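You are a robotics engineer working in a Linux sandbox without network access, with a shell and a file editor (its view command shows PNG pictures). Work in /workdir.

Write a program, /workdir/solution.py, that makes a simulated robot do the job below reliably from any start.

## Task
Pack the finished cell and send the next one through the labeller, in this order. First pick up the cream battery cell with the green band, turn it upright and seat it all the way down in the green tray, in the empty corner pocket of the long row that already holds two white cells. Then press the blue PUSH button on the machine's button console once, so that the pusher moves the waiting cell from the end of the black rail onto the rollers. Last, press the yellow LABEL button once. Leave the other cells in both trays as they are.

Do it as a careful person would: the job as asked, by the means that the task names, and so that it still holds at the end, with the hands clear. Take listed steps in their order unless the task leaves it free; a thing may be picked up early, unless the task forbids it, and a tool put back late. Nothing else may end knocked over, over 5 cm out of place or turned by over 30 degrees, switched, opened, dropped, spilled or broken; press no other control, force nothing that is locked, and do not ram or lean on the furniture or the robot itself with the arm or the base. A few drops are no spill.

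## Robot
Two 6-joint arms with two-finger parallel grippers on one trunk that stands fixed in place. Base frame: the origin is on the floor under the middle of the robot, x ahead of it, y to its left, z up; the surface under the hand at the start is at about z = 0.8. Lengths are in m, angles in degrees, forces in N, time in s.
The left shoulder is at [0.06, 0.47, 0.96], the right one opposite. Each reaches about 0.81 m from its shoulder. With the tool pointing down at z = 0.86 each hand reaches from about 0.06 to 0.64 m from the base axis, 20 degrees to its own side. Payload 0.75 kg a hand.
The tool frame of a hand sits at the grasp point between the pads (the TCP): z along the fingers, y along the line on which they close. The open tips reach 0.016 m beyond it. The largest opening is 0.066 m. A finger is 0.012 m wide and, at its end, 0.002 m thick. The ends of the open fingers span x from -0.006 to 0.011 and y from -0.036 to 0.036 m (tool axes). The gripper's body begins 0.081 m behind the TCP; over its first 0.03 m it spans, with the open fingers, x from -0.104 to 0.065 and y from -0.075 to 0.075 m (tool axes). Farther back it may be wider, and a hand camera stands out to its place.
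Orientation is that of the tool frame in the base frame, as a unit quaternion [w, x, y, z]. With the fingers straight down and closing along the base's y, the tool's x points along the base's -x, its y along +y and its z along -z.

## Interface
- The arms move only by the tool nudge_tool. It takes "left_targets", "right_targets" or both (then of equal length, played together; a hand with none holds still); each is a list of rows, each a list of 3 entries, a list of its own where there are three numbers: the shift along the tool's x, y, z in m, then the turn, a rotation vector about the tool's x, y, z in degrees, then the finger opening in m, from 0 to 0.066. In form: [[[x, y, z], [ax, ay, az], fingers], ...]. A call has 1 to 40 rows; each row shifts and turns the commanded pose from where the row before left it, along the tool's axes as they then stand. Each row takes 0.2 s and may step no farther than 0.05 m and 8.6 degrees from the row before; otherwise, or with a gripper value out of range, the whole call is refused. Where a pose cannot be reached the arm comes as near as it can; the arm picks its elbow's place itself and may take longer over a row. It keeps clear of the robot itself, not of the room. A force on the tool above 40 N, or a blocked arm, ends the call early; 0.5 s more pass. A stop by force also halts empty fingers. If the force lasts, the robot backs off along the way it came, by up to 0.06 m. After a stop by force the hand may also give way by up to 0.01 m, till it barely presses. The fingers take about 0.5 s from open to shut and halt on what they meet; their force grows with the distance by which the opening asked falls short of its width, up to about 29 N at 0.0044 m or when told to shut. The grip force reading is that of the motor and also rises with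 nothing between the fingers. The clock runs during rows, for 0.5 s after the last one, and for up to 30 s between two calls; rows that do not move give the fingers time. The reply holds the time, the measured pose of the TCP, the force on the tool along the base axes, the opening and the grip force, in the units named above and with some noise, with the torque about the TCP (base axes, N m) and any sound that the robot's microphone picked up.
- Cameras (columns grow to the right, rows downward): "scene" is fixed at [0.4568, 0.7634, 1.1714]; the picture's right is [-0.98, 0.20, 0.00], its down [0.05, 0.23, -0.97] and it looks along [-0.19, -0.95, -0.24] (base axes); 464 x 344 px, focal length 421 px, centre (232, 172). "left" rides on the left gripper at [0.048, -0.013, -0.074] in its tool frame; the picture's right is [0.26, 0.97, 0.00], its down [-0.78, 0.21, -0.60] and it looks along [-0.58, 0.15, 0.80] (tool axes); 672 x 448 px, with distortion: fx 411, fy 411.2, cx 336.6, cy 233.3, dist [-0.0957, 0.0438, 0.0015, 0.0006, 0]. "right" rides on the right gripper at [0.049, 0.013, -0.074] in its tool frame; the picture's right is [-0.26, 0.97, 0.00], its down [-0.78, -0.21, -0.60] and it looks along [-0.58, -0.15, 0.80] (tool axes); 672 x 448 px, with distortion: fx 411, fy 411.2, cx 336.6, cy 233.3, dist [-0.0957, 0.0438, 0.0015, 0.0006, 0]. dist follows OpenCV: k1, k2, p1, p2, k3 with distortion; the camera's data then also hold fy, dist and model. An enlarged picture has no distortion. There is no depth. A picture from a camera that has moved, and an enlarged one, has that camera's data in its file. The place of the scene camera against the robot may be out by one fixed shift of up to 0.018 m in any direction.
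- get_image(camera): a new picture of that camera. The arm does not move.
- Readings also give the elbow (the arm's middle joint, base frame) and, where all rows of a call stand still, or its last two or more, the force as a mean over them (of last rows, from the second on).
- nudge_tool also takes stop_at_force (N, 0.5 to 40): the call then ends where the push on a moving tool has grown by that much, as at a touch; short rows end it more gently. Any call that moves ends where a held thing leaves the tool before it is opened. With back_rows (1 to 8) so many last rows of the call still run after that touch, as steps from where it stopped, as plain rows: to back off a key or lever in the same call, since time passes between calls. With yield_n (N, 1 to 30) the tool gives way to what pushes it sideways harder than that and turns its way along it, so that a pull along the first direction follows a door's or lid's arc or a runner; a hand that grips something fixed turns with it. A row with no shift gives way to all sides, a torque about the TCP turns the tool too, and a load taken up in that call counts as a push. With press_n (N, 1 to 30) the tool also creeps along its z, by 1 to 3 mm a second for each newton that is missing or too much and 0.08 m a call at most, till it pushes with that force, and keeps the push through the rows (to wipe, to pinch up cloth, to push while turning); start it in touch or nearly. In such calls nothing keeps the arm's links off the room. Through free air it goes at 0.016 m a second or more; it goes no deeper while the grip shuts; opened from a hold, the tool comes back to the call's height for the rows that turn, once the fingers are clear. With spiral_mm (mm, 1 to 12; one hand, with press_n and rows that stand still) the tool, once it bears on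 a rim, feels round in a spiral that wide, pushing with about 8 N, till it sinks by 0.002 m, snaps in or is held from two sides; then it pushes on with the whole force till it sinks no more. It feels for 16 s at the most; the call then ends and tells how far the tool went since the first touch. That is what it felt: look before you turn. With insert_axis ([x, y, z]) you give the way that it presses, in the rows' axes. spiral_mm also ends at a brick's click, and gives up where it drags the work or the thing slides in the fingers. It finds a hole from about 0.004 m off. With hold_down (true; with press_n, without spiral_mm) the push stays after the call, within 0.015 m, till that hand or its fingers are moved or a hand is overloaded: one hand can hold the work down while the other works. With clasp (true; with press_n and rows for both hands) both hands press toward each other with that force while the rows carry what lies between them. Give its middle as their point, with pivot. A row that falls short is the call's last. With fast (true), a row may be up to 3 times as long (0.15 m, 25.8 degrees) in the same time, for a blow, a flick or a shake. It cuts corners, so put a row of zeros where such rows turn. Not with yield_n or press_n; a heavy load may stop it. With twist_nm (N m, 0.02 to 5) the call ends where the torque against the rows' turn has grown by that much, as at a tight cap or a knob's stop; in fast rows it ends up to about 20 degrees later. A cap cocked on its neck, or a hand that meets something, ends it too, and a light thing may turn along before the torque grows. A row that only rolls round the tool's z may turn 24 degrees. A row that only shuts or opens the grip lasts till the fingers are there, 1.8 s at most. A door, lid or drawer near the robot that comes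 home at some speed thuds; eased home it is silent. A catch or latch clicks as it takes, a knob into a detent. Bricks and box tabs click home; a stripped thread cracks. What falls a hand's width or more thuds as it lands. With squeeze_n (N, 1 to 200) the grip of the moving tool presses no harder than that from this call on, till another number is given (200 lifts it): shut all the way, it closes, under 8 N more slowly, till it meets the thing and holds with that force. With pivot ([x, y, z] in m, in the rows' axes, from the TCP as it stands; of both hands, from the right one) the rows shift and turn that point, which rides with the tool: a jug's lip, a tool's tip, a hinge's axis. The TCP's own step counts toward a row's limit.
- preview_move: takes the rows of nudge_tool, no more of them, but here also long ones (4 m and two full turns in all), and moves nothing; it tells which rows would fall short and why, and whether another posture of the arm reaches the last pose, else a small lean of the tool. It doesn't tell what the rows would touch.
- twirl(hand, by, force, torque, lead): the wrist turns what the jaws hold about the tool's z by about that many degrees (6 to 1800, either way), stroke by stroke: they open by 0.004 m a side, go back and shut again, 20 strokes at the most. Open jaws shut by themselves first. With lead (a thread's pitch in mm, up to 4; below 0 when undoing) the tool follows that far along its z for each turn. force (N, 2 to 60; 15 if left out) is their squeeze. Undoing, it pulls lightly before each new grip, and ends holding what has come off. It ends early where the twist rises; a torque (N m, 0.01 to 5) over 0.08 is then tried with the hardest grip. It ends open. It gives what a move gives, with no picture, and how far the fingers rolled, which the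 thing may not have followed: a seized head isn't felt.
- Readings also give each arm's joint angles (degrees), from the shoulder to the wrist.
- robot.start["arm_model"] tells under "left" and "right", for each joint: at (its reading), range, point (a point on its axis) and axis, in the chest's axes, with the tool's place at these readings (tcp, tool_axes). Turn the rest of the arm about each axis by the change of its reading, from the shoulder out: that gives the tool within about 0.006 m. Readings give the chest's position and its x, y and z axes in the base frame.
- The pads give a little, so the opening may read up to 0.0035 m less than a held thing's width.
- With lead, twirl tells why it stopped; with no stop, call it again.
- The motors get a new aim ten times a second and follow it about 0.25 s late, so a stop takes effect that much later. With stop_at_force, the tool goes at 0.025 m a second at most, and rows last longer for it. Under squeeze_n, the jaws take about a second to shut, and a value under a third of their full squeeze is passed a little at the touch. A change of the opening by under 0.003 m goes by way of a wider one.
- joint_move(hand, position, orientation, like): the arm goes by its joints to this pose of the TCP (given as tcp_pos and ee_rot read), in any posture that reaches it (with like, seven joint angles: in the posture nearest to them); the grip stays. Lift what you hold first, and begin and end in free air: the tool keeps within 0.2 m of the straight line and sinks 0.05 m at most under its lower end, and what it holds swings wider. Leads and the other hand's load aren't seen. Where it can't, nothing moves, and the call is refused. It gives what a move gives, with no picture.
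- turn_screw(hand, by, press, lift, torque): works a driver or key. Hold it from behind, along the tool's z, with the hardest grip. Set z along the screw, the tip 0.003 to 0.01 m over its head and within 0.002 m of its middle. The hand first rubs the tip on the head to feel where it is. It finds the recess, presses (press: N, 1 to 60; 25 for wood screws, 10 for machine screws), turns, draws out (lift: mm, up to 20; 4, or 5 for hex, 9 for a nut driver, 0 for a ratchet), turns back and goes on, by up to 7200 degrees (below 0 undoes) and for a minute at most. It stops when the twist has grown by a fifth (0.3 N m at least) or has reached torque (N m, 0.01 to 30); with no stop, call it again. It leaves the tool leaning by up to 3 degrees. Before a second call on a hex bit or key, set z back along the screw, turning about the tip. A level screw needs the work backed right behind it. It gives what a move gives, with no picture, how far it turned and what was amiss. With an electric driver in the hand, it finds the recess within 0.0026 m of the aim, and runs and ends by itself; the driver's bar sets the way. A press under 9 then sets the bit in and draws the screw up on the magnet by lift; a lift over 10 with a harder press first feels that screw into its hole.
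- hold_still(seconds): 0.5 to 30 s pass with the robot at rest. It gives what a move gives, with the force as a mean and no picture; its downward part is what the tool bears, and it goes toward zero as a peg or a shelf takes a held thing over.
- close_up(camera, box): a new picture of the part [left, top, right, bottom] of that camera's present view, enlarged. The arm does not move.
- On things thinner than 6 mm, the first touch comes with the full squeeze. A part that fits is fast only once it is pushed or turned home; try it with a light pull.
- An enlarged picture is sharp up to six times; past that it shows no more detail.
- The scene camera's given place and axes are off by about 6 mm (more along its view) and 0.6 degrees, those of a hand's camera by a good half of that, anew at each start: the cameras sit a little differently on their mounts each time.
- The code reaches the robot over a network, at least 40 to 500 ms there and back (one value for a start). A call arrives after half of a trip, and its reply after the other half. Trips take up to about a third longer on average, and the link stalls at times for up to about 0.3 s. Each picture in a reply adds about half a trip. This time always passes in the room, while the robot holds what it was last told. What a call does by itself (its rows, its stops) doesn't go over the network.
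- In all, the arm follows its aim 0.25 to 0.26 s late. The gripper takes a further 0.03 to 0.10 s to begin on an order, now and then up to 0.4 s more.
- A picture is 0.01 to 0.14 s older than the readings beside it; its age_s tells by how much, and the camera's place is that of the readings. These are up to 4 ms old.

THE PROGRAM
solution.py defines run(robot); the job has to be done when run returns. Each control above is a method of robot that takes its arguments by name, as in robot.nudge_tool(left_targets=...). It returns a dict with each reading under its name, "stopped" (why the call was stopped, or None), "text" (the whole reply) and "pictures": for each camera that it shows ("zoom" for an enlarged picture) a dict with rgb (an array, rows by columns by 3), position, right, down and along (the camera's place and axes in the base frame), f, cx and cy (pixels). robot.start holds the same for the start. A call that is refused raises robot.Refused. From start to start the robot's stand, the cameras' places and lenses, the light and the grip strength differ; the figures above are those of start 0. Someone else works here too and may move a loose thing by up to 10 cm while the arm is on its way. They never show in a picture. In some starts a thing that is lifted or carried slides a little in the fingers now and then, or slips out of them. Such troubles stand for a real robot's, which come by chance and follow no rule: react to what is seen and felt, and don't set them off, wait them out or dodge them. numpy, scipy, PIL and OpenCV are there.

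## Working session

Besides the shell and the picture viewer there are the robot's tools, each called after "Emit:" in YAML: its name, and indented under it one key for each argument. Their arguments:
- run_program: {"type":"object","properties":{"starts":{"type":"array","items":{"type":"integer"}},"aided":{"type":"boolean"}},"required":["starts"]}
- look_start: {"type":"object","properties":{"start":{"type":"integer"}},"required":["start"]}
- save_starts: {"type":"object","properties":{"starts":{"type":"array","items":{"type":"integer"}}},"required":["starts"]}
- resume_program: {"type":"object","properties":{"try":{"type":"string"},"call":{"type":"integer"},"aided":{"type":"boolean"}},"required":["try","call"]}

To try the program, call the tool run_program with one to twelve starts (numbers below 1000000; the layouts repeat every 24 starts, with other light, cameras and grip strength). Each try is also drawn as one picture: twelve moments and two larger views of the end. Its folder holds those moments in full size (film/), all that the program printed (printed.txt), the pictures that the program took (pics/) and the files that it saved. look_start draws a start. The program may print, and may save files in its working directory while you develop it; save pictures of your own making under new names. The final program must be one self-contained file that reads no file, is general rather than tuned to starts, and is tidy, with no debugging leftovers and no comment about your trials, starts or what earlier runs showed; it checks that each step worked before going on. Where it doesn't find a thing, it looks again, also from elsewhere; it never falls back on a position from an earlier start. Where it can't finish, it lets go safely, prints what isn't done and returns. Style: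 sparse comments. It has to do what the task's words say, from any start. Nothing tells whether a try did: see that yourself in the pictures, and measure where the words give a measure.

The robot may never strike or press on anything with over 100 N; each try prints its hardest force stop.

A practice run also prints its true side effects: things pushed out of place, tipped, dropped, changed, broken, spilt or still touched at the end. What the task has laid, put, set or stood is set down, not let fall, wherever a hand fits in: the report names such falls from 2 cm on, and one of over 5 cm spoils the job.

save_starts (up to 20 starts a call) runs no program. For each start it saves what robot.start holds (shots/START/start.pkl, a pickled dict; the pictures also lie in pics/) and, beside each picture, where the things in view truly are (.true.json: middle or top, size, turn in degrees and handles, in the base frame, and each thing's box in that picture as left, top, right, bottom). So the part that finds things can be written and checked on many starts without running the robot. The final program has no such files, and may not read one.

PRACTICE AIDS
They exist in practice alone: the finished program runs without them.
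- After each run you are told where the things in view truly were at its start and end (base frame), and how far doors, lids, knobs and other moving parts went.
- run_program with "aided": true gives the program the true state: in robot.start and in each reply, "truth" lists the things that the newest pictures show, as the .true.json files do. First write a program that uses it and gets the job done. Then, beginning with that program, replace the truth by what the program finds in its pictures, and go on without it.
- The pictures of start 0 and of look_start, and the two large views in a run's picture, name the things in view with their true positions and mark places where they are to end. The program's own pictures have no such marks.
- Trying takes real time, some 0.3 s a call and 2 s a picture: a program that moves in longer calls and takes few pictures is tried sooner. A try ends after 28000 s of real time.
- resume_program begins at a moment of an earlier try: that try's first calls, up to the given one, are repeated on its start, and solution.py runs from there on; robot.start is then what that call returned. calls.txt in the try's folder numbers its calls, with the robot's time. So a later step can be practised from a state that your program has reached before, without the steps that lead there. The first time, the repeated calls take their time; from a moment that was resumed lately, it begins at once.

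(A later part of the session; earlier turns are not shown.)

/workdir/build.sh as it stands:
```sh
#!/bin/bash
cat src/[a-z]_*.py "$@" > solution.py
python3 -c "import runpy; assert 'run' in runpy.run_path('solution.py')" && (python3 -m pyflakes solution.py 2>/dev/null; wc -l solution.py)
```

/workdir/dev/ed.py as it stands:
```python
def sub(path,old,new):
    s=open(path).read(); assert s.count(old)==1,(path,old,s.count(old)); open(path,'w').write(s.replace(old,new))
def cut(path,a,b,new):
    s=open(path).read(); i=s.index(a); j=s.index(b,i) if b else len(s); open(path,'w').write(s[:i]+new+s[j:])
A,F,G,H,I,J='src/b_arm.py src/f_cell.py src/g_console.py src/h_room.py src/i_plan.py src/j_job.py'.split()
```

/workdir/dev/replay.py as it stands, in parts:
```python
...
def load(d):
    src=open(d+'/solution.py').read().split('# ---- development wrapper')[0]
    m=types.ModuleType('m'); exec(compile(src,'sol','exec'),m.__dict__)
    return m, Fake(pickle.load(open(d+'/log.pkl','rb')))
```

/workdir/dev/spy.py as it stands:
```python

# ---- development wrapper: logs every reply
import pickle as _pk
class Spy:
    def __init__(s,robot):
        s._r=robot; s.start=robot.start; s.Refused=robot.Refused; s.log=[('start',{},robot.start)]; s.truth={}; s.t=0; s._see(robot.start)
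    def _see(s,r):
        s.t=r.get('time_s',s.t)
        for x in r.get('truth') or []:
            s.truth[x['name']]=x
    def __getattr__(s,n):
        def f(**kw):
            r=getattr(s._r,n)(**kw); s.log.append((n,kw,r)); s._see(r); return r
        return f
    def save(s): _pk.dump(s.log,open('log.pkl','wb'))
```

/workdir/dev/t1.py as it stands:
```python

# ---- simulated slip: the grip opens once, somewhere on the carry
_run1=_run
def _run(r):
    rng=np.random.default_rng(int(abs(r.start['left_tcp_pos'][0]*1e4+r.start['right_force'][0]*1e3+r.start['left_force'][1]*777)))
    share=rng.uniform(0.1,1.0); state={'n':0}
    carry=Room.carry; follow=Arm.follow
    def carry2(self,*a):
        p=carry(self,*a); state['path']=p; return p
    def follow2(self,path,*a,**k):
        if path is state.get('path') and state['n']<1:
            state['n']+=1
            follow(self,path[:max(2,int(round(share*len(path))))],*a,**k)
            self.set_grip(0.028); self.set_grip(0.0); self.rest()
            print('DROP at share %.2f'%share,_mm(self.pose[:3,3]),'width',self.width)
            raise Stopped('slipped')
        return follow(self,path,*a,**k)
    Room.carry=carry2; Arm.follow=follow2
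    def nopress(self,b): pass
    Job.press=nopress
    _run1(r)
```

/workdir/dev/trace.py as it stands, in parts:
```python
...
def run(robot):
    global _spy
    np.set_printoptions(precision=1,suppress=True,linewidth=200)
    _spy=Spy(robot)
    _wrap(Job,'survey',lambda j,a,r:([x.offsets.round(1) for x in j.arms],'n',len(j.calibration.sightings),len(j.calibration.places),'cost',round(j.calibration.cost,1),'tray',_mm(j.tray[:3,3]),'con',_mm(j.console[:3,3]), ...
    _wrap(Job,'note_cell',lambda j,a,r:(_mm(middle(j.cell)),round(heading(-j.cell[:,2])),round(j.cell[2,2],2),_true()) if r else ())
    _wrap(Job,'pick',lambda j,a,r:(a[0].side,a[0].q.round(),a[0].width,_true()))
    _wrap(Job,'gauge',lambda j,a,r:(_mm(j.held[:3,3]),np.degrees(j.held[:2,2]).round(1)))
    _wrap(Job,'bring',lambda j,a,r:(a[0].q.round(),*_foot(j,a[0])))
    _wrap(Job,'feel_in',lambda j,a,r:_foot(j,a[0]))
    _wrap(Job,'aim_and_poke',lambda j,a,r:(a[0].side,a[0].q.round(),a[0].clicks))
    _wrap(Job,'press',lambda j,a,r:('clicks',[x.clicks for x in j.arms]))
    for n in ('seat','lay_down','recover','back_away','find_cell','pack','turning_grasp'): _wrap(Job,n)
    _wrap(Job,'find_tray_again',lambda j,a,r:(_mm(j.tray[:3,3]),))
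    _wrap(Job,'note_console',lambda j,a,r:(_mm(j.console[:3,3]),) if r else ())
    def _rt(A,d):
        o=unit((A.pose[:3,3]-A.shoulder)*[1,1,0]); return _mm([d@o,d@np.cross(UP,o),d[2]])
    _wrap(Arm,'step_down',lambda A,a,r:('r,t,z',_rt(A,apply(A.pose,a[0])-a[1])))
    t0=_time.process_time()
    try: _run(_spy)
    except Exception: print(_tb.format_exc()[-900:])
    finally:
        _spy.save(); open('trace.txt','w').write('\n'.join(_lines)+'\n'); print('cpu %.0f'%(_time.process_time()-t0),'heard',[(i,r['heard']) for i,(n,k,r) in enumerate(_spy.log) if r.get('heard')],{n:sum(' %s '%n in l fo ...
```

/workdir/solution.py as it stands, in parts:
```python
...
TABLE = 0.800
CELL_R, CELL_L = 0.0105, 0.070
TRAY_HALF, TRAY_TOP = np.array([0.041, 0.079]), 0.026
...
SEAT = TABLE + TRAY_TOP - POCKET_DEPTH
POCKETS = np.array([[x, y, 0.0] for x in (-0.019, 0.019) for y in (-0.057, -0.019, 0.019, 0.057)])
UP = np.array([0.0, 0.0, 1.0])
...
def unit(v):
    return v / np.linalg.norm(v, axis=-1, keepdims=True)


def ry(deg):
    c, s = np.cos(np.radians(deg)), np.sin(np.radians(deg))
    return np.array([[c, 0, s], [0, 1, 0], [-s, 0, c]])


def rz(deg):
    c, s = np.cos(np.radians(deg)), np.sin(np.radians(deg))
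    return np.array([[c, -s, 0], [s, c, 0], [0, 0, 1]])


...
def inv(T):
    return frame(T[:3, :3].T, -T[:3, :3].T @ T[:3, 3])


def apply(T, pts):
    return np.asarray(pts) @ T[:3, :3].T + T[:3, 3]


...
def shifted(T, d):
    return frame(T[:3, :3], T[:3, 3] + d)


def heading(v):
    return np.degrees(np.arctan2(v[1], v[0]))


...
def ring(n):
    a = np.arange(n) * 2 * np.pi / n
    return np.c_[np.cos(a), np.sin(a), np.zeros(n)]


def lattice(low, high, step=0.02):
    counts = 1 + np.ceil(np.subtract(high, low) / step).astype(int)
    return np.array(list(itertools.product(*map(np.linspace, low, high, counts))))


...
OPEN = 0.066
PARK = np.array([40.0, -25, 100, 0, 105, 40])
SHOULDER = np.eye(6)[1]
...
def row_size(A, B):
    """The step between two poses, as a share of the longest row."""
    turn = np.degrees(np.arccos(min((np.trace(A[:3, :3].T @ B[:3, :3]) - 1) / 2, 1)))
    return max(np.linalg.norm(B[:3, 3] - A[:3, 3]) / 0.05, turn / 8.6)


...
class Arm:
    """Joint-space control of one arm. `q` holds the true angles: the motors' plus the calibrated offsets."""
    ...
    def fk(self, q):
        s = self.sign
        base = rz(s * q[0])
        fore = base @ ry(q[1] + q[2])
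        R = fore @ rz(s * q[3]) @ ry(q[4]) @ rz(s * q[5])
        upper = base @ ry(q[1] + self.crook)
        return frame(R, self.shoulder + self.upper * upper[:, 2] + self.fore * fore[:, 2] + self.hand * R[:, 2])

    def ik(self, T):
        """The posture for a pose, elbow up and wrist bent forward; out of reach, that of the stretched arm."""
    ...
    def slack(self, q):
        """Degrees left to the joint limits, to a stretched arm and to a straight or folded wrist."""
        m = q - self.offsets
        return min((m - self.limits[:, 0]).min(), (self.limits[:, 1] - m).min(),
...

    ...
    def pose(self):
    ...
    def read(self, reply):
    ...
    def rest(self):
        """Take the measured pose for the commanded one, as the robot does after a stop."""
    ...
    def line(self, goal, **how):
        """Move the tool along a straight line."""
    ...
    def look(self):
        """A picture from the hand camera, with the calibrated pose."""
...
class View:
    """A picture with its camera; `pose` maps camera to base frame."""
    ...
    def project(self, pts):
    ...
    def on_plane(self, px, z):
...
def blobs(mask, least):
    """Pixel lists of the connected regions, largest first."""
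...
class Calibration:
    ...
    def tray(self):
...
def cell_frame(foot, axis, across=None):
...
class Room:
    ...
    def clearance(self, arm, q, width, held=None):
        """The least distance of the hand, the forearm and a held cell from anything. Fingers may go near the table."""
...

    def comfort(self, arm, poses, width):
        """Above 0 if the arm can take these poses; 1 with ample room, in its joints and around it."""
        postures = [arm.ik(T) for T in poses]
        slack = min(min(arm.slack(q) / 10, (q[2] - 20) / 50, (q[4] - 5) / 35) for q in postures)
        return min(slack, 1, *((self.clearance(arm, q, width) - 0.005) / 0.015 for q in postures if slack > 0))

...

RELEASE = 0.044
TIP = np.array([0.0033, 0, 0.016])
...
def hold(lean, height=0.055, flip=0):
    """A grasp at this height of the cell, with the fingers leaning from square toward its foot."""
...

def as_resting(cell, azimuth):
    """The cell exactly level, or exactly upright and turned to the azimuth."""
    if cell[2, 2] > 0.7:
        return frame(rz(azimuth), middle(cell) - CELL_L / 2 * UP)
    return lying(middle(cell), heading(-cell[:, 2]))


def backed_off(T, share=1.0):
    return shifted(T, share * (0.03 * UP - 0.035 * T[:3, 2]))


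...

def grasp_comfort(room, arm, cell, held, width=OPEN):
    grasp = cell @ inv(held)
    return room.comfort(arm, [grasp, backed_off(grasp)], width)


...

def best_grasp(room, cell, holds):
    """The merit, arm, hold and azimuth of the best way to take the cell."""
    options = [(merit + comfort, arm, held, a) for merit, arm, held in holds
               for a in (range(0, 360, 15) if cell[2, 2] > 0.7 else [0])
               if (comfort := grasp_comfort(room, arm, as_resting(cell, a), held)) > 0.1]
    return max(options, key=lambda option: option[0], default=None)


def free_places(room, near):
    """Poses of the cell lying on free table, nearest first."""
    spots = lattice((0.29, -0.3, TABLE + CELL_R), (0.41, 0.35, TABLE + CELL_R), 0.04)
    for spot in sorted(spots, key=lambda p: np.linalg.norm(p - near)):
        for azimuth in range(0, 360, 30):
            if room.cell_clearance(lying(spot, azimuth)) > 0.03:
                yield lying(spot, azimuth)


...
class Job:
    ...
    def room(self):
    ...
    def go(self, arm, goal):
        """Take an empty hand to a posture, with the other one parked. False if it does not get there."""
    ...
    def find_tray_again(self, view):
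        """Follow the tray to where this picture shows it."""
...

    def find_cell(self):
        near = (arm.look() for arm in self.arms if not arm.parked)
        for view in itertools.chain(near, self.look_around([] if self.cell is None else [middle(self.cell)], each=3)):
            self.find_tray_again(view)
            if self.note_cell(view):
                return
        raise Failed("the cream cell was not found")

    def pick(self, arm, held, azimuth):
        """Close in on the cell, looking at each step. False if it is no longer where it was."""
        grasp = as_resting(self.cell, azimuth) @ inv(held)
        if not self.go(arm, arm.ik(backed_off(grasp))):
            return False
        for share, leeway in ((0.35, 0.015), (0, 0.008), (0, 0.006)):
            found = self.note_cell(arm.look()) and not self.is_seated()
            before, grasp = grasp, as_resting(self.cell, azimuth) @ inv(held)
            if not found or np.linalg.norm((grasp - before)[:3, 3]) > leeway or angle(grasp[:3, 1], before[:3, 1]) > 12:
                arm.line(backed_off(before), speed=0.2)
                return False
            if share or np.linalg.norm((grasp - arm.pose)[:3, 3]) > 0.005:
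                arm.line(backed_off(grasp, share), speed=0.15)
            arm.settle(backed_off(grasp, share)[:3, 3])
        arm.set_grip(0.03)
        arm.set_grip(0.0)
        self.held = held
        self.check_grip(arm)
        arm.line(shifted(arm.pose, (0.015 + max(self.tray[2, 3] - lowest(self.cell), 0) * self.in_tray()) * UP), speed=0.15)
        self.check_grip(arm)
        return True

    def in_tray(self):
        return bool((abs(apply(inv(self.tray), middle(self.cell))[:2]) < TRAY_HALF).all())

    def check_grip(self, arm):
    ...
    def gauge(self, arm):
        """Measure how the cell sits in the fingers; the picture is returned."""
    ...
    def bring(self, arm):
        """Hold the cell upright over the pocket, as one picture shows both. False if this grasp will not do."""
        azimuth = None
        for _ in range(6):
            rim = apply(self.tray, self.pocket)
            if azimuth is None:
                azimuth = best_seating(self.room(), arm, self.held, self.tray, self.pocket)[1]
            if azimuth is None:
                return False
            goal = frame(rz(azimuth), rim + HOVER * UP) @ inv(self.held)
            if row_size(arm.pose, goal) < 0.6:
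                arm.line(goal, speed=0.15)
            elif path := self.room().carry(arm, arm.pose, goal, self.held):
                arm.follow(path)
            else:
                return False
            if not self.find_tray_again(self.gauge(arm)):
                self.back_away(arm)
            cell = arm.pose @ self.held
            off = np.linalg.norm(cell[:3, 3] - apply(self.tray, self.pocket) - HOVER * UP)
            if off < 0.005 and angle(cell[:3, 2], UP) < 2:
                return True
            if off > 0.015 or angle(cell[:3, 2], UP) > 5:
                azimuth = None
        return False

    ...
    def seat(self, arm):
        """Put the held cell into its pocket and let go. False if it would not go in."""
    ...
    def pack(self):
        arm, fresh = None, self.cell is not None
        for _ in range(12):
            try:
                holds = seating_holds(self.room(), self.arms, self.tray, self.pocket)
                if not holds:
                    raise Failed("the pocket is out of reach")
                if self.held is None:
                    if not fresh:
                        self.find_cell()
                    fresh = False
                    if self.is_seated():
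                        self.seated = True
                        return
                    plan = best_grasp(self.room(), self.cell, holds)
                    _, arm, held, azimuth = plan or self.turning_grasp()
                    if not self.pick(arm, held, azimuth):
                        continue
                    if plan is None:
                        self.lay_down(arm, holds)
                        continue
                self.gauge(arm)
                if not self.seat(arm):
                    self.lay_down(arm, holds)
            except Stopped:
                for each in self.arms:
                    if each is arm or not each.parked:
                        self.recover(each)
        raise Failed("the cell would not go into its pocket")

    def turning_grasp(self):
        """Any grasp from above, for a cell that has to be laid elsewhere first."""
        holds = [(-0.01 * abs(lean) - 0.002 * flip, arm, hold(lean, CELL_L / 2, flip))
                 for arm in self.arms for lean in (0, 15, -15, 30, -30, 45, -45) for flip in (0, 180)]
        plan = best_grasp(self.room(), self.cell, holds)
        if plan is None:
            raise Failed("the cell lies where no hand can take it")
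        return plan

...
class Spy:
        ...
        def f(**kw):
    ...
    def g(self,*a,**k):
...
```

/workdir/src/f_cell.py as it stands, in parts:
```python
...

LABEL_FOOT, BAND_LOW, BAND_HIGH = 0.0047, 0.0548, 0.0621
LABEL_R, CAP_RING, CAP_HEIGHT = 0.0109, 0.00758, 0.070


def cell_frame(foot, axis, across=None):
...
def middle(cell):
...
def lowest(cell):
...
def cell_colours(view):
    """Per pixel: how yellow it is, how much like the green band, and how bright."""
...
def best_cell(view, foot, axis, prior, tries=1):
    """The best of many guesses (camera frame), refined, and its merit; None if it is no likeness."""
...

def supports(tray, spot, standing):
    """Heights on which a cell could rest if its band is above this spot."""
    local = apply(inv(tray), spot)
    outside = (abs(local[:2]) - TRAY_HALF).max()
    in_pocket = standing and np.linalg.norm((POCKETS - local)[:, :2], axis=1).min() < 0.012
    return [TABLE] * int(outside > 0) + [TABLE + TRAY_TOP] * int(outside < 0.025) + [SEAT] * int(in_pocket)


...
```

```bash
cd /workdir && cat > /tmp/e.py <<'E'
exec(open('dev/ed.py').read())
cut(F,'def supports',None,'''def rests(tray, spot):
    """The heights on which a cell could rest if its band is above this spot, each with the angles it may rise by."""
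    local = apply(inv(tray), spot)
    outside = (abs(local[:2]) - TRAY_HALF).max()
    in_pocket = np.linalg.norm((POCKETS - local)[:, :2], axis=1).min() < 0.012
    top = TABLE + TRAY_TOP
    cases = [(outside > 0, TABLE, LEVEL), (outside > 0, TABLE, UPRIGHT), (abs(outside) < 0.05, TABLE, LEANING),
             (outside < 0.025, top, LEVEL), (outside < 0, top, UPRIGHT), (outside < 0.03, top - 0.005, LEANING),
             (in_pocket, SEAT, UPRIGHT)]
    return [case[1:] for case in cases if case[0]]


def band_centre(view, blob, floor, rise):
    s, c = np.sin(np.radians(rise)), np.cos(np.radians(rise))
    z = floor + CELL_R * c + max(BAND_MID * s, (BAND_MID - CELL_L) * s)
    return np.r_[np.median(view.on_plane(blob, z + 0.6 * CELL_R * c), 0)[:2], z]


def find_resting_cell(view, tray):
    """The cell lying, standing or leaning on the table or the tray, in the base frame, or None."""
    found, back = [], inv(view.pose)
    for blob in blobs(cell_colours(view)[1] > 0.5, 25)[:4]:
        spots = [band_centre(view, blob, floor, 90) for floor in (TABLE - 0.048, TABLE - 0.02, SEAT)]
        if np.linalg.norm(spots[0][:2] - view.pose[:2, 3]) > 0.5:
            continue
        for floor, rises in sorted({case for spot in spots for case in rests(tray, spot)}):
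            coarse = rises is LEANING
            around = lattice((-0.012, -0.012, 0), (0.012, 0.012, 0), 0.004 if coarse else 0.002)
            ways = [(centre, rz(a) @ ry(90 - rise)[:, 2]) for rise in rises for centre in [band_centre(view, blob, floor, rise)]
                    if (floor, rises) in rests(tray, centre) for a in range(0, 360, 360 if rise == 90 else 10 if coarse else 5)]
            if not ways:
                continue
            foot = np.vstack([centre + around - BAND_MID * way for centre, way in ways])
            axis = np.repeat([way for _, way in ways], len(around), 0)

            def prior(T):
                W = view.pose @ T
                if coarse:
                    return [(lowest(W) - floor) / 0.003, 1.0]
                return np.r_[(apply(W, [0, 0, BAND_MID])[2] - ways[0][0][2]) / 0.0015, (W[:2, 2] if rises[0] else W[2:3, 2]) / 0.015]

            cell, merit = best_cell(view, apply(back, foot), axis @ back[:3, :3].T, prior, tries=1 + coarse)
            if cell is not None:
                found.append((merit, view.pose @ cell))
    return max(found, key=lambda f: f[0])[1] if found else None
''')
sub(F,'LABEL_FOOT, BAND_LOW, BAND_HIGH = 0.0047, 0.0548, 0.0621','LABEL_FOOT, BAND_LOW, BAND_MID, BAND_HIGH = 0.0047, 0.0548, 0.0585, 0.0621')
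sub(F,'0.0109, 0.00758, 0.070\n','0.0109, 0.00758, 0.070\nLEVEL, UPRIGHT, LEANING = (0,), (90,), (-30, -15, 15, 30, 45, 60, 75)\n')
E
cp src/f_cell.py dev/f_cell_old.py; python3 /tmp/e.py && ./build.sh && cat > dev/t_rest.py <<'E'
import pickle,runpy,numpy as np,cv2,sys,time
M=runpy.run_path('solution.py'); globals().update({k:v for k,v in M.items() if not k.startswith('__')})
np.set_printoptions(precision=1,suppress=True,linewidth=200)
res=pickle.load(open('dev/rest.pkl','rb')); t0=time.time(); pat=sys.argv[1] if len(sys.argv)>1 else ''
def desc(c,t):
    if c is None: return '-'
    return '%s rise %.0f az %.0f'%(1000*(middle(c)-(t['centre'] if t else 0)),np.degrees(np.arcsin(c[2,2])),heading(-c[:,2]))
for r in res:
    if pat not in r['d']: continue
    v=View(r['pic']); v.pose=r['pose']; t1=time.time(); c=find_resting_cell(v,r['tray']); t=r['truth']
    if c is None and r['found'] is None and not t: continue
    if c is not None and r['found'] is not None and np.linalg.norm(c[:3,3]-r['found'][:3,3])<0.001 and t and np.linalg.norm(middle(c)-t['centre'])<0.007: continue
    print(r['d'][5:],r['i'],'true',t and 90-t['tilt'],'| old',desc(r['found'],t),'| new',desc(c,t),'%.1fs'%(time.time()-t1))
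print('s/pic %.2f'%((time.time()-t0)/len(res)))
E
python3 dev/t_rest.py
```

```text
1385 solution.py
037_start2 44 true 0 | old - | new - 0.0s
037_start2 48 true 0 | old - | new - 0.0s
037_start4 41 true 0 | old - | new - 0.0s
037_start4 43 true 0 | old - | new - 0.0s
037_start4 45 true 0 | old - | new - 0.0s
037_start4 47 true 0 | old - | new - 0.0s
037_start4 49 true 0 | old - | new - 0.0s
037_start4 51 true 0 | old - | new - 0.0s
037_start4 53 true 0 | old - | new - 0.0s
037_start4 55 true 0 | old - | new - 0.0s
037_start4 57 true 0 | old - | new - 0.0s
037_start4 59 true 0 | old - | new - 0.0s
037_start4 61 true 0 | old - | new - 0.0s
037_start4 63 true 0 | old - | new - 0.0s
037_start4 65 true 0 | old - | new - 0.0s
037_start4 68 true 0 | old - | new - 0.0s
037_start4 70 true 0 | old - | new - 0.0s
037_start4 72 true 0 | old - | new - 0.0s
037_start4 75 true 0 | old - | new - 0.0s
037_start4 77 true 0 | old - | new - 0.0s
037_start4 79 true 0 | old - | new - 0.0s
037_start4 82 true 0 | old - | new - 0.0s
037_start4 84 true 0 | old - | new - 0.0s
037_start4 86 true 0 | old - | new - 0.0s
037_start4 89 true 0 | old - | new - 0.0s
037_start4 91 true 0 | old - | new - 0.0s
037_start4 93 true 0 | old - | new - 0.0s
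037_start4 95 true 0 | old - | new - 0.0s
037_start4 97 true 0 | old - | new - 0.0s
037_start4 100 true 0 | old - | new - 0.0s
037_start4 102 true 0 | old - | new - 0.0s
037_start4 105 true 0 | old - | new - 0.0s
037_start4 107 true 0 | old - | new - 0.0s
037_start4 111 true 0 | old - | new - 0.0s
037_start4 114 true 0 | old - | new - 0.0s
037_start4 117 true 0 | old - | new - 0.0s
037_start4 120 true 0 | old - | new - 0.0s
037_start4 122 true 0 | old - | new - 0.0s
037_start4 124 true 0 | old - | new - 0.0s
037_start4 127 true 0 | old - | new - 0.0s
037_start4 129 true 0 | old - | new - 0.0s
037_start4 131 true 0 | old - | new - 0.0s
037_start5 40 true 25 | old - | new - 0.9s
037_start5 42 true 25 | old [  1.1  11.3 -14.3] rise 0 az 106 | new [-0.6  2.5 -6.5] rise 23 az 92 2.1s
037_start5 45 true 25 | old [ -5.4   6.5 -10. ] rise 0 az 80 | new [-3.4 -1.3 -0.8] rise 25 az 89 1.9s
037_start5 47 true 25 | old [-5.   7.  -9.2] rise 0 az 80 | new [-3.5 -1.2 -1.2] rise 24 az 89 1.9s
037_start5 49 true 25 | old [ -4.2   9.2 -12.5] rise -0 az 86 | new [-3.2 -2.   0.4] rise 25 az 90 2.1s
037_start5 52 true 25 | old - | new [-3.3 -2.   0.2] rise 25 az 90 2.0s
037_start5 54 true 25 | old [ -4.6   8.9 -12.4] rise 0 az 84 | new [-3.4 -1.5 -0.9] rise 25 az 90 1.8s
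037_start5 56 true 25 | old [ -6.5   0.8 -18.1] rise 7 az 86 | new [-3.5 -2.4  1.5] rise 26 az 90 2.0s
037_start5 58 true 25 | old - | new [-3.5 -1.9  0.5] rise 25 az 90 2.1s
037_start5 60 true 25 | old [ -4.3   4.8 -10.5] rise 0 az 85 | new [-3.2 -1.7 -0.3] rise 25 az 90 1.9s
037_start5 62 true 25 | old [ -4.4   9.4 -12. ] rise -0 az 85 | new [-3.3 -1.6 -0.1] rise 25 az 89 2.0s
037_start5 66 true 25 | old [ -4.4   8.6 -11.7] rise 0 az 85 | new [-3.3 -1.6 -0.6] rise 25 az 90 2.0s
037_start5 68 true 25 | old [ -6.1   1.4 -18.6] rise 7 az 86 | new [-3.1 -2.   1.2] rise 26 az 89 1.9s
037_start5 70 true 25 | old - | new [-3.2 -1.8  0.7] rise 25 az 90 2.0s
037_start5 72 true 25 | old [ -4.3   4.4 -10.1] rise 0 az 85 | new [-3.1 -1.8  0.6] rise 26 az 89 1.8s
037_start5 74 true 25 | old [ -4.2   9.5 -12.3] rise -0 az 85 | new [-3.1 -1.6 -0.5] rise 25 az 90 1.9s
037_start5 78 true 25 | old [ -4.6   8.7 -12.1] rise 0 az 85 | new [-3.5 -1.4 -0.9] rise 25 az 90 1.9s
037_start5 80 true 25 | old [ -5.9   1.2 -18.5] rise 8 az 86 | new [-3.1 -2.1  1. ] rise 26 az 89 2.0s
037_start5 83 true 25 | old - | new [-3.1 -1.9  0.7] rise 25 az 89 2.1s
037_start5 85 true 25 | old [ -4.4   4.8 -10.2] rise 0 az 85 | new [-3.3 -1.6 -0. ] rise 25 az 90 1.9s
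037_start5 87 true 25 | old [ -4.4   9.8 -12.2] rise -0 az 85 | new [-3.3 -1.6 -0.2] rise 25 az 89 1.9s
037_start5 91 true 25 | old [ -4.7   8.6 -11.7] rise 0 az 85 | new [-3.6 -1.5 -0.7] rise 25 az 90 2.0s
037_start5 93 true 25 | old [ -4.3   3.6 -10.2] rise 0 az 85 | new [-3.  -1.9  0.8] rise 26 az 90 1.8s
037_start5 98 true 25 | old [-4.4  5.1 -7.6] rise 0 az 83 | new [-3.3 -2.   0.5] rise 25 az 90 2.1s
037_start5 103 true 25 | old [ -4.5   3.9 -10. ] rise 0 az 85 | new [-3.3 -1.7  0.6] rise 26 az 90 1.9s
037_start5 105 true 25 | old [ -4.6   9.9 -12.9] rise -0 az 85 | new [-3.3 -1.6 -0.4] rise 25 az 90 1.9s
037_start5 109 true 25 | old [ -4.6   8.5 -12.3] rise 0 az 85 | new [-3.4 -1.6 -0.8] rise 25 az 90 1.9s
037_start5 111 true 25 | old [ -6.7   1.1 -18.4] rise 7 az 86 | new [-3.6 -2.4  1.4] rise 26 az 90 2.0s
037_start5 113 true 25 | old - | new [-3.3 -1.9  0.8] rise 25 az 90 2.0s
035_start6 56 true 90 | old [-3.1  2.8 -0.8] rise 89 az 123 | new [-3.9  0.5 -0.5] rise 86 az -123 1.7s
s/pic 0.89
```

```bash
cd /workdir && cat > /tmp/e.py <<'E'
exec(open('dev/ed.py').read())
cut(F,'def rests',None,'''def outside_tray(tray, spot):
    return (abs(apply(inv(tray), spot)[:2]) - TRAY_HALF).max()


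def resting_guesses(view, blob, floor, rise, step):
    """Feet and axes of cells that rise from the floor by this angle and show their band at about this blob."""
    s, c = np.sin(np.radians(rise)), np.cos(np.radians(rise))
    z = floor + CELL_R * c + max(BAND_MID * s, (BAND_MID - CELL_L) * s)
    band = np.r_[np.median(view.on_plane(blob, z + 0.6 * CELL_R * c), 0)[:2], z]
    spots = band + lattice((-0.012, -0.012, 0), (0.012, 0.012, 0), step)
    ways = ring(1 if rise == 90 else round(0.144 / step)) * c + UP * s
    axis = np.repeat(ways, len(spots), 0)
    return band, np.tile(spots, (len(ways), 1)) - BAND_MID * axis, axis


def find_resting_cell(view, tray):
    """The cell lying, standing or leaning on the table or the tray, in the base frame, or None."""
    found, back = [], inv(view.pose)
    for blob, (floor, rises, near, far) in itertools.product(blobs(cell_colours(view)[1] > 0.5, 25)[:4], RESTS):
        leaning = rises is LEANING
        guesses = [resting_guesses(view, blob, floor, rise, 0.004 if leaning else 0.002) for rise in rises]
        guesses = [g for g in guesses if near < outside_tray(tray, g[0]) < far and np.hypot(*(g[0] - view.pose[:3, 3])[:2]) < 0.6]
        if not guesses:
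            continue
        band, foot, axis = (np.vstack(part) for part in zip(*guesses))

        def prior(T):
            W = view.pose @ T
            if leaning:
                return [(lowest(W) - floor) / 0.003, 1.0]
            return np.r_[(apply(W, BAND_MID * UP) - band[0])[2] / 0.0015, (W[:2, 2] if rises[0] else W[2:3, 2]) / 0.015]

        cell, merit = best_cell(view, apply(back, foot), axis @ back[:3, :3].T, prior, tries=1 + leaning)
        if cell is not None:
            found.append((merit, view.pose @ cell))
    return max(found, key=lambda f: f[0])[1] if found else None
''')
sub(F,'LEVEL, UPRIGHT, LEANING = (0,), (90,), (-30, -15, 15, 30, 45, 60, 75)\n','''LEVEL, UPRIGHT, LEANING = (0,), (90,), (-30, -15, 15, 30, 45, 60, 75)
# Ways to rest: the height of the support, the angles of the axis, and how far outside the tray the band may be.
RESTS = [(TABLE, LEVEL, 0, 1), (TABLE, UPRIGHT, 0, 1), (TABLE, LEANING, -0.05, 0.05), (SEAT, UPRIGHT, -1, 0),
         (TABLE + TRAY_TOP, LEVEL, -1, 0.025), (TABLE + TRAY_TOP, UPRIGHT, -1, 0), (TABLE + TRAY_TOP - 0.005, LEANING, -1, 0.03)]
''')
cut(I,'def as_resting','def backed_off','''def as_resting(cell, azimuth):
    """The cell's frame with y level, a steep one turned to the azimuth; nearly level or upright counts as quite so."""
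    axis = cell[:3, 2]
    axis = UP if axis[2] > 0.99 else unit(axis * [1, 1, abs(axis[2]) > 0.1])
    across = rz(azimuth if axis[2] > 0.7 else heading(-axis))[:, 1]
    return cell_frame(middle(cell) - CELL_L / 2 * axis, axis, across)


''')
sub(H,'def comfort(self, arm, poses, width):','def comfort(self, arm, poses, width, margin=0.005):')
sub(H,'(self.clearance(arm, q, width) - 0.005) / 0.015','(self.clearance(arm, q, width) - margin) / 0.015')
sub(I,'''def grasp_comfort(room, arm, cell, held, width=OPEN):
    grasp = cell @ inv(held)
    return room.comfort(arm, [grasp, backed_off(grasp)], width)''','''def grasp_comfort(room, arm, cell, held, width, margin=0.005):
    grasp = cell @ inv(held)
    return room.comfort(arm, [grasp, backed_off(grasp)], width, margin)''')
cut(I,'def best_grasp','def free_places','''def best_grasp(room, cell, holds):
    """The merit, arm, hold, azimuth and opening of the best way to take the cell."""
    for width in (OPEN, NARROW):
        options = [(merit + comfort, arm, held, a, width) for merit, arm, held in holds
                   for a in (range(0, 360, 15) if cell[2, 2] > 0.7 else [0])
                   if (comfort := grasp_comfort(room, arm, as_resting(cell, a), held, width, margin=0)) > 0.1]
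        if options:
            return max(options, key=lambda option: option[0])
    return None


''')
sub(I,'RELEASE = 0.044','RELEASE, NARROW = 0.044, 0.034')
sub(J,'''    def pick(self, arm, held, azimuth):''','''    def pick(self, arm, held, azimuth, width):''')
sub(J,'''        if not self.go(arm, arm.ik(backed_off(grasp))):
            return False
        for share''','''        arm.grip = width
        if not self.go(arm, arm.ik(backed_off(grasp))):
            return False
        for share''')
sub(J,'''        arm.line(shifted(arm.pose, (0.015 + max(self.tray[2, 3] - lowest(self.cell), 0) * self.in_tray()) * UP), speed=0.15)
        self.check_grip(arm)
        return True

    def in_tray(self):
        return bool((abs(apply(inv(self.tray), middle(self.cell))[:2]) < TRAY_HALF).all())
''','''        sunk = max(self.tray[2, 3] - lowest(self.cell), 0) * (outside_tray(self.tray, middle(self.cell)) < 0)
        arm.line(shifted(arm.pose, (0.015 + sunk) * UP), speed=0.15)
        self.check_grip(arm)
        return True
''')
sub(J,'''                    _, arm, held, azimuth = plan or self.turning_grasp()
                    if not self.pick(arm, held, azimuth):''','''                    _, arm, *how = plan or self.turning_grasp()
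                    if not self.pick(arm, *how):''')
sub(J,'''                self.gauge(arm)
                if not self.seat(arm):''','''                self.gauge(arm)
                self.watch_tray()
                if not self.seat(arm):''')
sub(J,'''    def find_cell(self):
        near = (arm.look() for arm in self.arms if not arm.parked)
''','''    def watch_tray(self):
        """See from the idle hand whether the tray has been moved; from that far, small changes mean nothing."""
        known = self.tray
        for arm in self.arms:
            if arm.parked:
                self.find_tray_again(arm.look())
        if row_size(known, self.tray) < 0.4:
            self.tray = known

    def find_cell(self):
        near = (arm.look() for arm in self.arms if not arm.parked)
''')
sub(J,'''        holds = [(-0.01 * abs(lean) - 0.002 * flip, arm, hold(lean, CELL_L / 2, flip))
                 for arm in self.arms for lean in (0, 15, -15, 30, -30, 45, -45) for flip in (0, 180)]''','''        holds = [(-0.01 * abs(lean) - 0.002 * flip - 20 * abs(height - CELL_L / 2), arm, hold(lean, height, flip))
                 for arm, lean, height, flip in itertools.product(self.arms, range(-45, 46, 15), (0.015, 0.035, 0.055), (0, 180))]''')
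sub(A,'PARK = np.array([40.0, -25, 100, 0, 105, 40])','PARK = np.array([40.0, -25, 100, 0, 105, -20])')
E
python3 /tmp/e.py && ./build.sh && python3 dev/t_rest.py | grep -v 'new - ' | cut -c1-150 | awk 'NR<6 || !/037_start5/'; python3 - <<'E'
import pickle,runpy,numpy as np
M=runpy.run_path('solution.py'); globals().update({k:v for k,v in M.items() if not k.startswith('__')})
np.set_printoptions(precision=3,suppress=True)
class R: start=pickle.load(open('runs/037_start5/log.pkl','rb'))[0][2]
for side in ('left','right'):
    a=Arm(R,side); v=View(R.start['pictures'][side]); v.pose=a.fk(PARK)@a.mount
    print(side,a.fk(PARK)[:3,3],v.pose[:3,3],v.pose[:3,2],[v.project(np.array([0.39,y,0.826])).round() for y in (0.11,0.01,-0.09,-0.19)], v.project(apply(a.fk(PARK),[0,0.033,0.016])).round(), v.project(apply(a.fk(PARK),[0,-0.033,0.016])).round())
E
```

```text
1392 solution.py
037_start5 42 true 25 | old [  1.1  11.3 -14.3] rise 0 az 106 | new [-0.6  2.5 -6.5] rise 23 az 92 1.3s
037_start5 45 true 25 | old [ -5.4   6.5 -10. ] rise 0 az 80 | new [-3.4 -1.3 -0.8] rise 25 az 89 1.9s
037_start5 47 true 25 | old [-5.   7.  -9.2] rise 0 az 80 | new [-3.5 -1.2 -1.2] rise 24 az 89 1.6s
037_start5 49 true 25 | old [ -4.2   9.2 -12.5] rise -0 az 86 | new [-3.2 -2.   0.4] rise 25 az 90 1.0s
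037_start5 52 true 25 | old - | new [-3.3 -2.   0.2] rise 25 az 90 1.1s
035_start6 56 true 90 | old [-3.1  2.8 -0.8] rise 89 az 123 | new [-3.9  0.5 -0.5] rise 86 az -123 1.9s
s/pic 0.76
left [0.226 0.331 1.135] [0.19  0.366 1.209] [ 0.421 -0.424 -0.802] [array([305., 258.]), array([254., 299.]), array([212., 333.]), array([176., 362.])] [460. 209.] [206. 150.]
right [ 0.226 -0.33   1.135] [ 0.19  -0.365  1.209] [ 0.421  0.424 -0.802] [array([468., 339.]), array([427., 305.]), array([379., 266.]), array([320., 219.])] [465. 146.] [212. 206.]
```

```bash
cd /workdir && python3 - <<'E'
import pickle,runpy,numpy as np
M=runpy.run_path('solution.py'); globals().update({k:v for k,v in M.items() if not k.startswith('__')})
np.set_printoptions(precision=3,suppress=True,linewidth=200)
class R: start=pickle.load(open('runs/037_start5/log.pkl','rb'))[0][2]
print(Arm(R,'left').limits)
for P in ([40,-25,100,0,105,40],[45,-40,110,0,80,-10],[45,-45,110,0,80,-20],[50,-40,112,0,75,-10],[50,-45,115,0,75,-15]):
  for side in ('left','right'):
    a=Arm(R,side); v=View(R.start['pictures'][side]); P=np.array(P,float); v.pose=a.fk(P)@a.mount
    print(P,side,a.fk(P)[:3,3],'slack',a.slack(P).round(),[v.project(np.array([0.39,y,0.826])).round().astype(int).tolist() for y in (0.2,0.1,0.0,-0.1,-0.2)])
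E
```

```text
[[-175.  175.]
 [-104.   70.]
 [   2.  178.]
 [-175.  175.]
 [-105.  126.]
 [-175.  175.]]
[ 40. -25. 100.   0. 105.  40.] left [0.226 0.331 1.135] slack 9.0 [[172, 147], [73, 125], [-32, 102], [-159, 72], [-355, 22]]
[ 40. -25. 100.   0. 105.  40.] right [ 0.226 -0.33   1.135] slack 9.0 [[1027, 22], [832, 71], [705, 101], [599, 124], [500, 146]]
[ 45. -40. 110.   0.  80. -10.] left [0.226 0.304 1.158] slack 34.0 [[380, 2], [308, 51], [252, 90], [209, 121], [174, 146]]
[ 45. -40. 110.   0.  80. -10.] right [ 0.226 -0.304  1.158] slack 34.0 [[499, 146], [464, 120], [420, 89], [364, 50], [293, 1]]
[ 45. -45. 110.   0.  80. -20.] left [0.213 0.317 1.177] slack 34.0 [[377, -42], [315, 20], [269, 67], [233, 104], [205, 134]]
[ 45. -45. 110.   0.  80. -20.] right [ 0.213 -0.317  1.177] slack 34.0 [[468, 133], [440, 104], [404, 67], [357, 19], [296, -42]]
[ 50. -40. 112.   0.  75. -10.] left [0.219 0.281 1.153] slack 39.0 [[425, -30], [348, 28], [291, 72], [248, 107], [213, 134]]
[ 50. -40. 112.   0.  75. -10.] right [ 0.219 -0.281  1.153] slack 39.0 [[459, 134], [425, 106], [381, 72], [324, 27], [247, -31]]
[ 50. -45. 115.   0.  75. -15.] left [0.206 0.297 1.153] slack 39.0 [[421, -34], [351, 27], [299, 73], [260, 109], [229, 137]]
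[ 50. -45. 115.   0.  75. -15.] right [ 0.206 -0.296  1.153] slack 39.0 [[444, 137], [413, 109], [374, 73], [322, 27], [252, -35]]
```

```bash
cd /workdir && sed -i 's/^PARK = .*/PARK = np.array([45.0, -38, 108, 0, 85, -10])/' src/b_arm.py && sed -i 's/self.set_grip(0.028); self.set_grip(0.0)/self.set_grip(0.034); self.send([self.aim]*3); self.set_grip(0.0)/' dev/t1.py && sed -i "s/'pack','turning_grasp')/'pack','turning_grasp','watch_tray')/" dev/trace.py && ./build.sh dev/spy.py dev/trace.py dev/t1.py
```

```text
1471 solution.py
```

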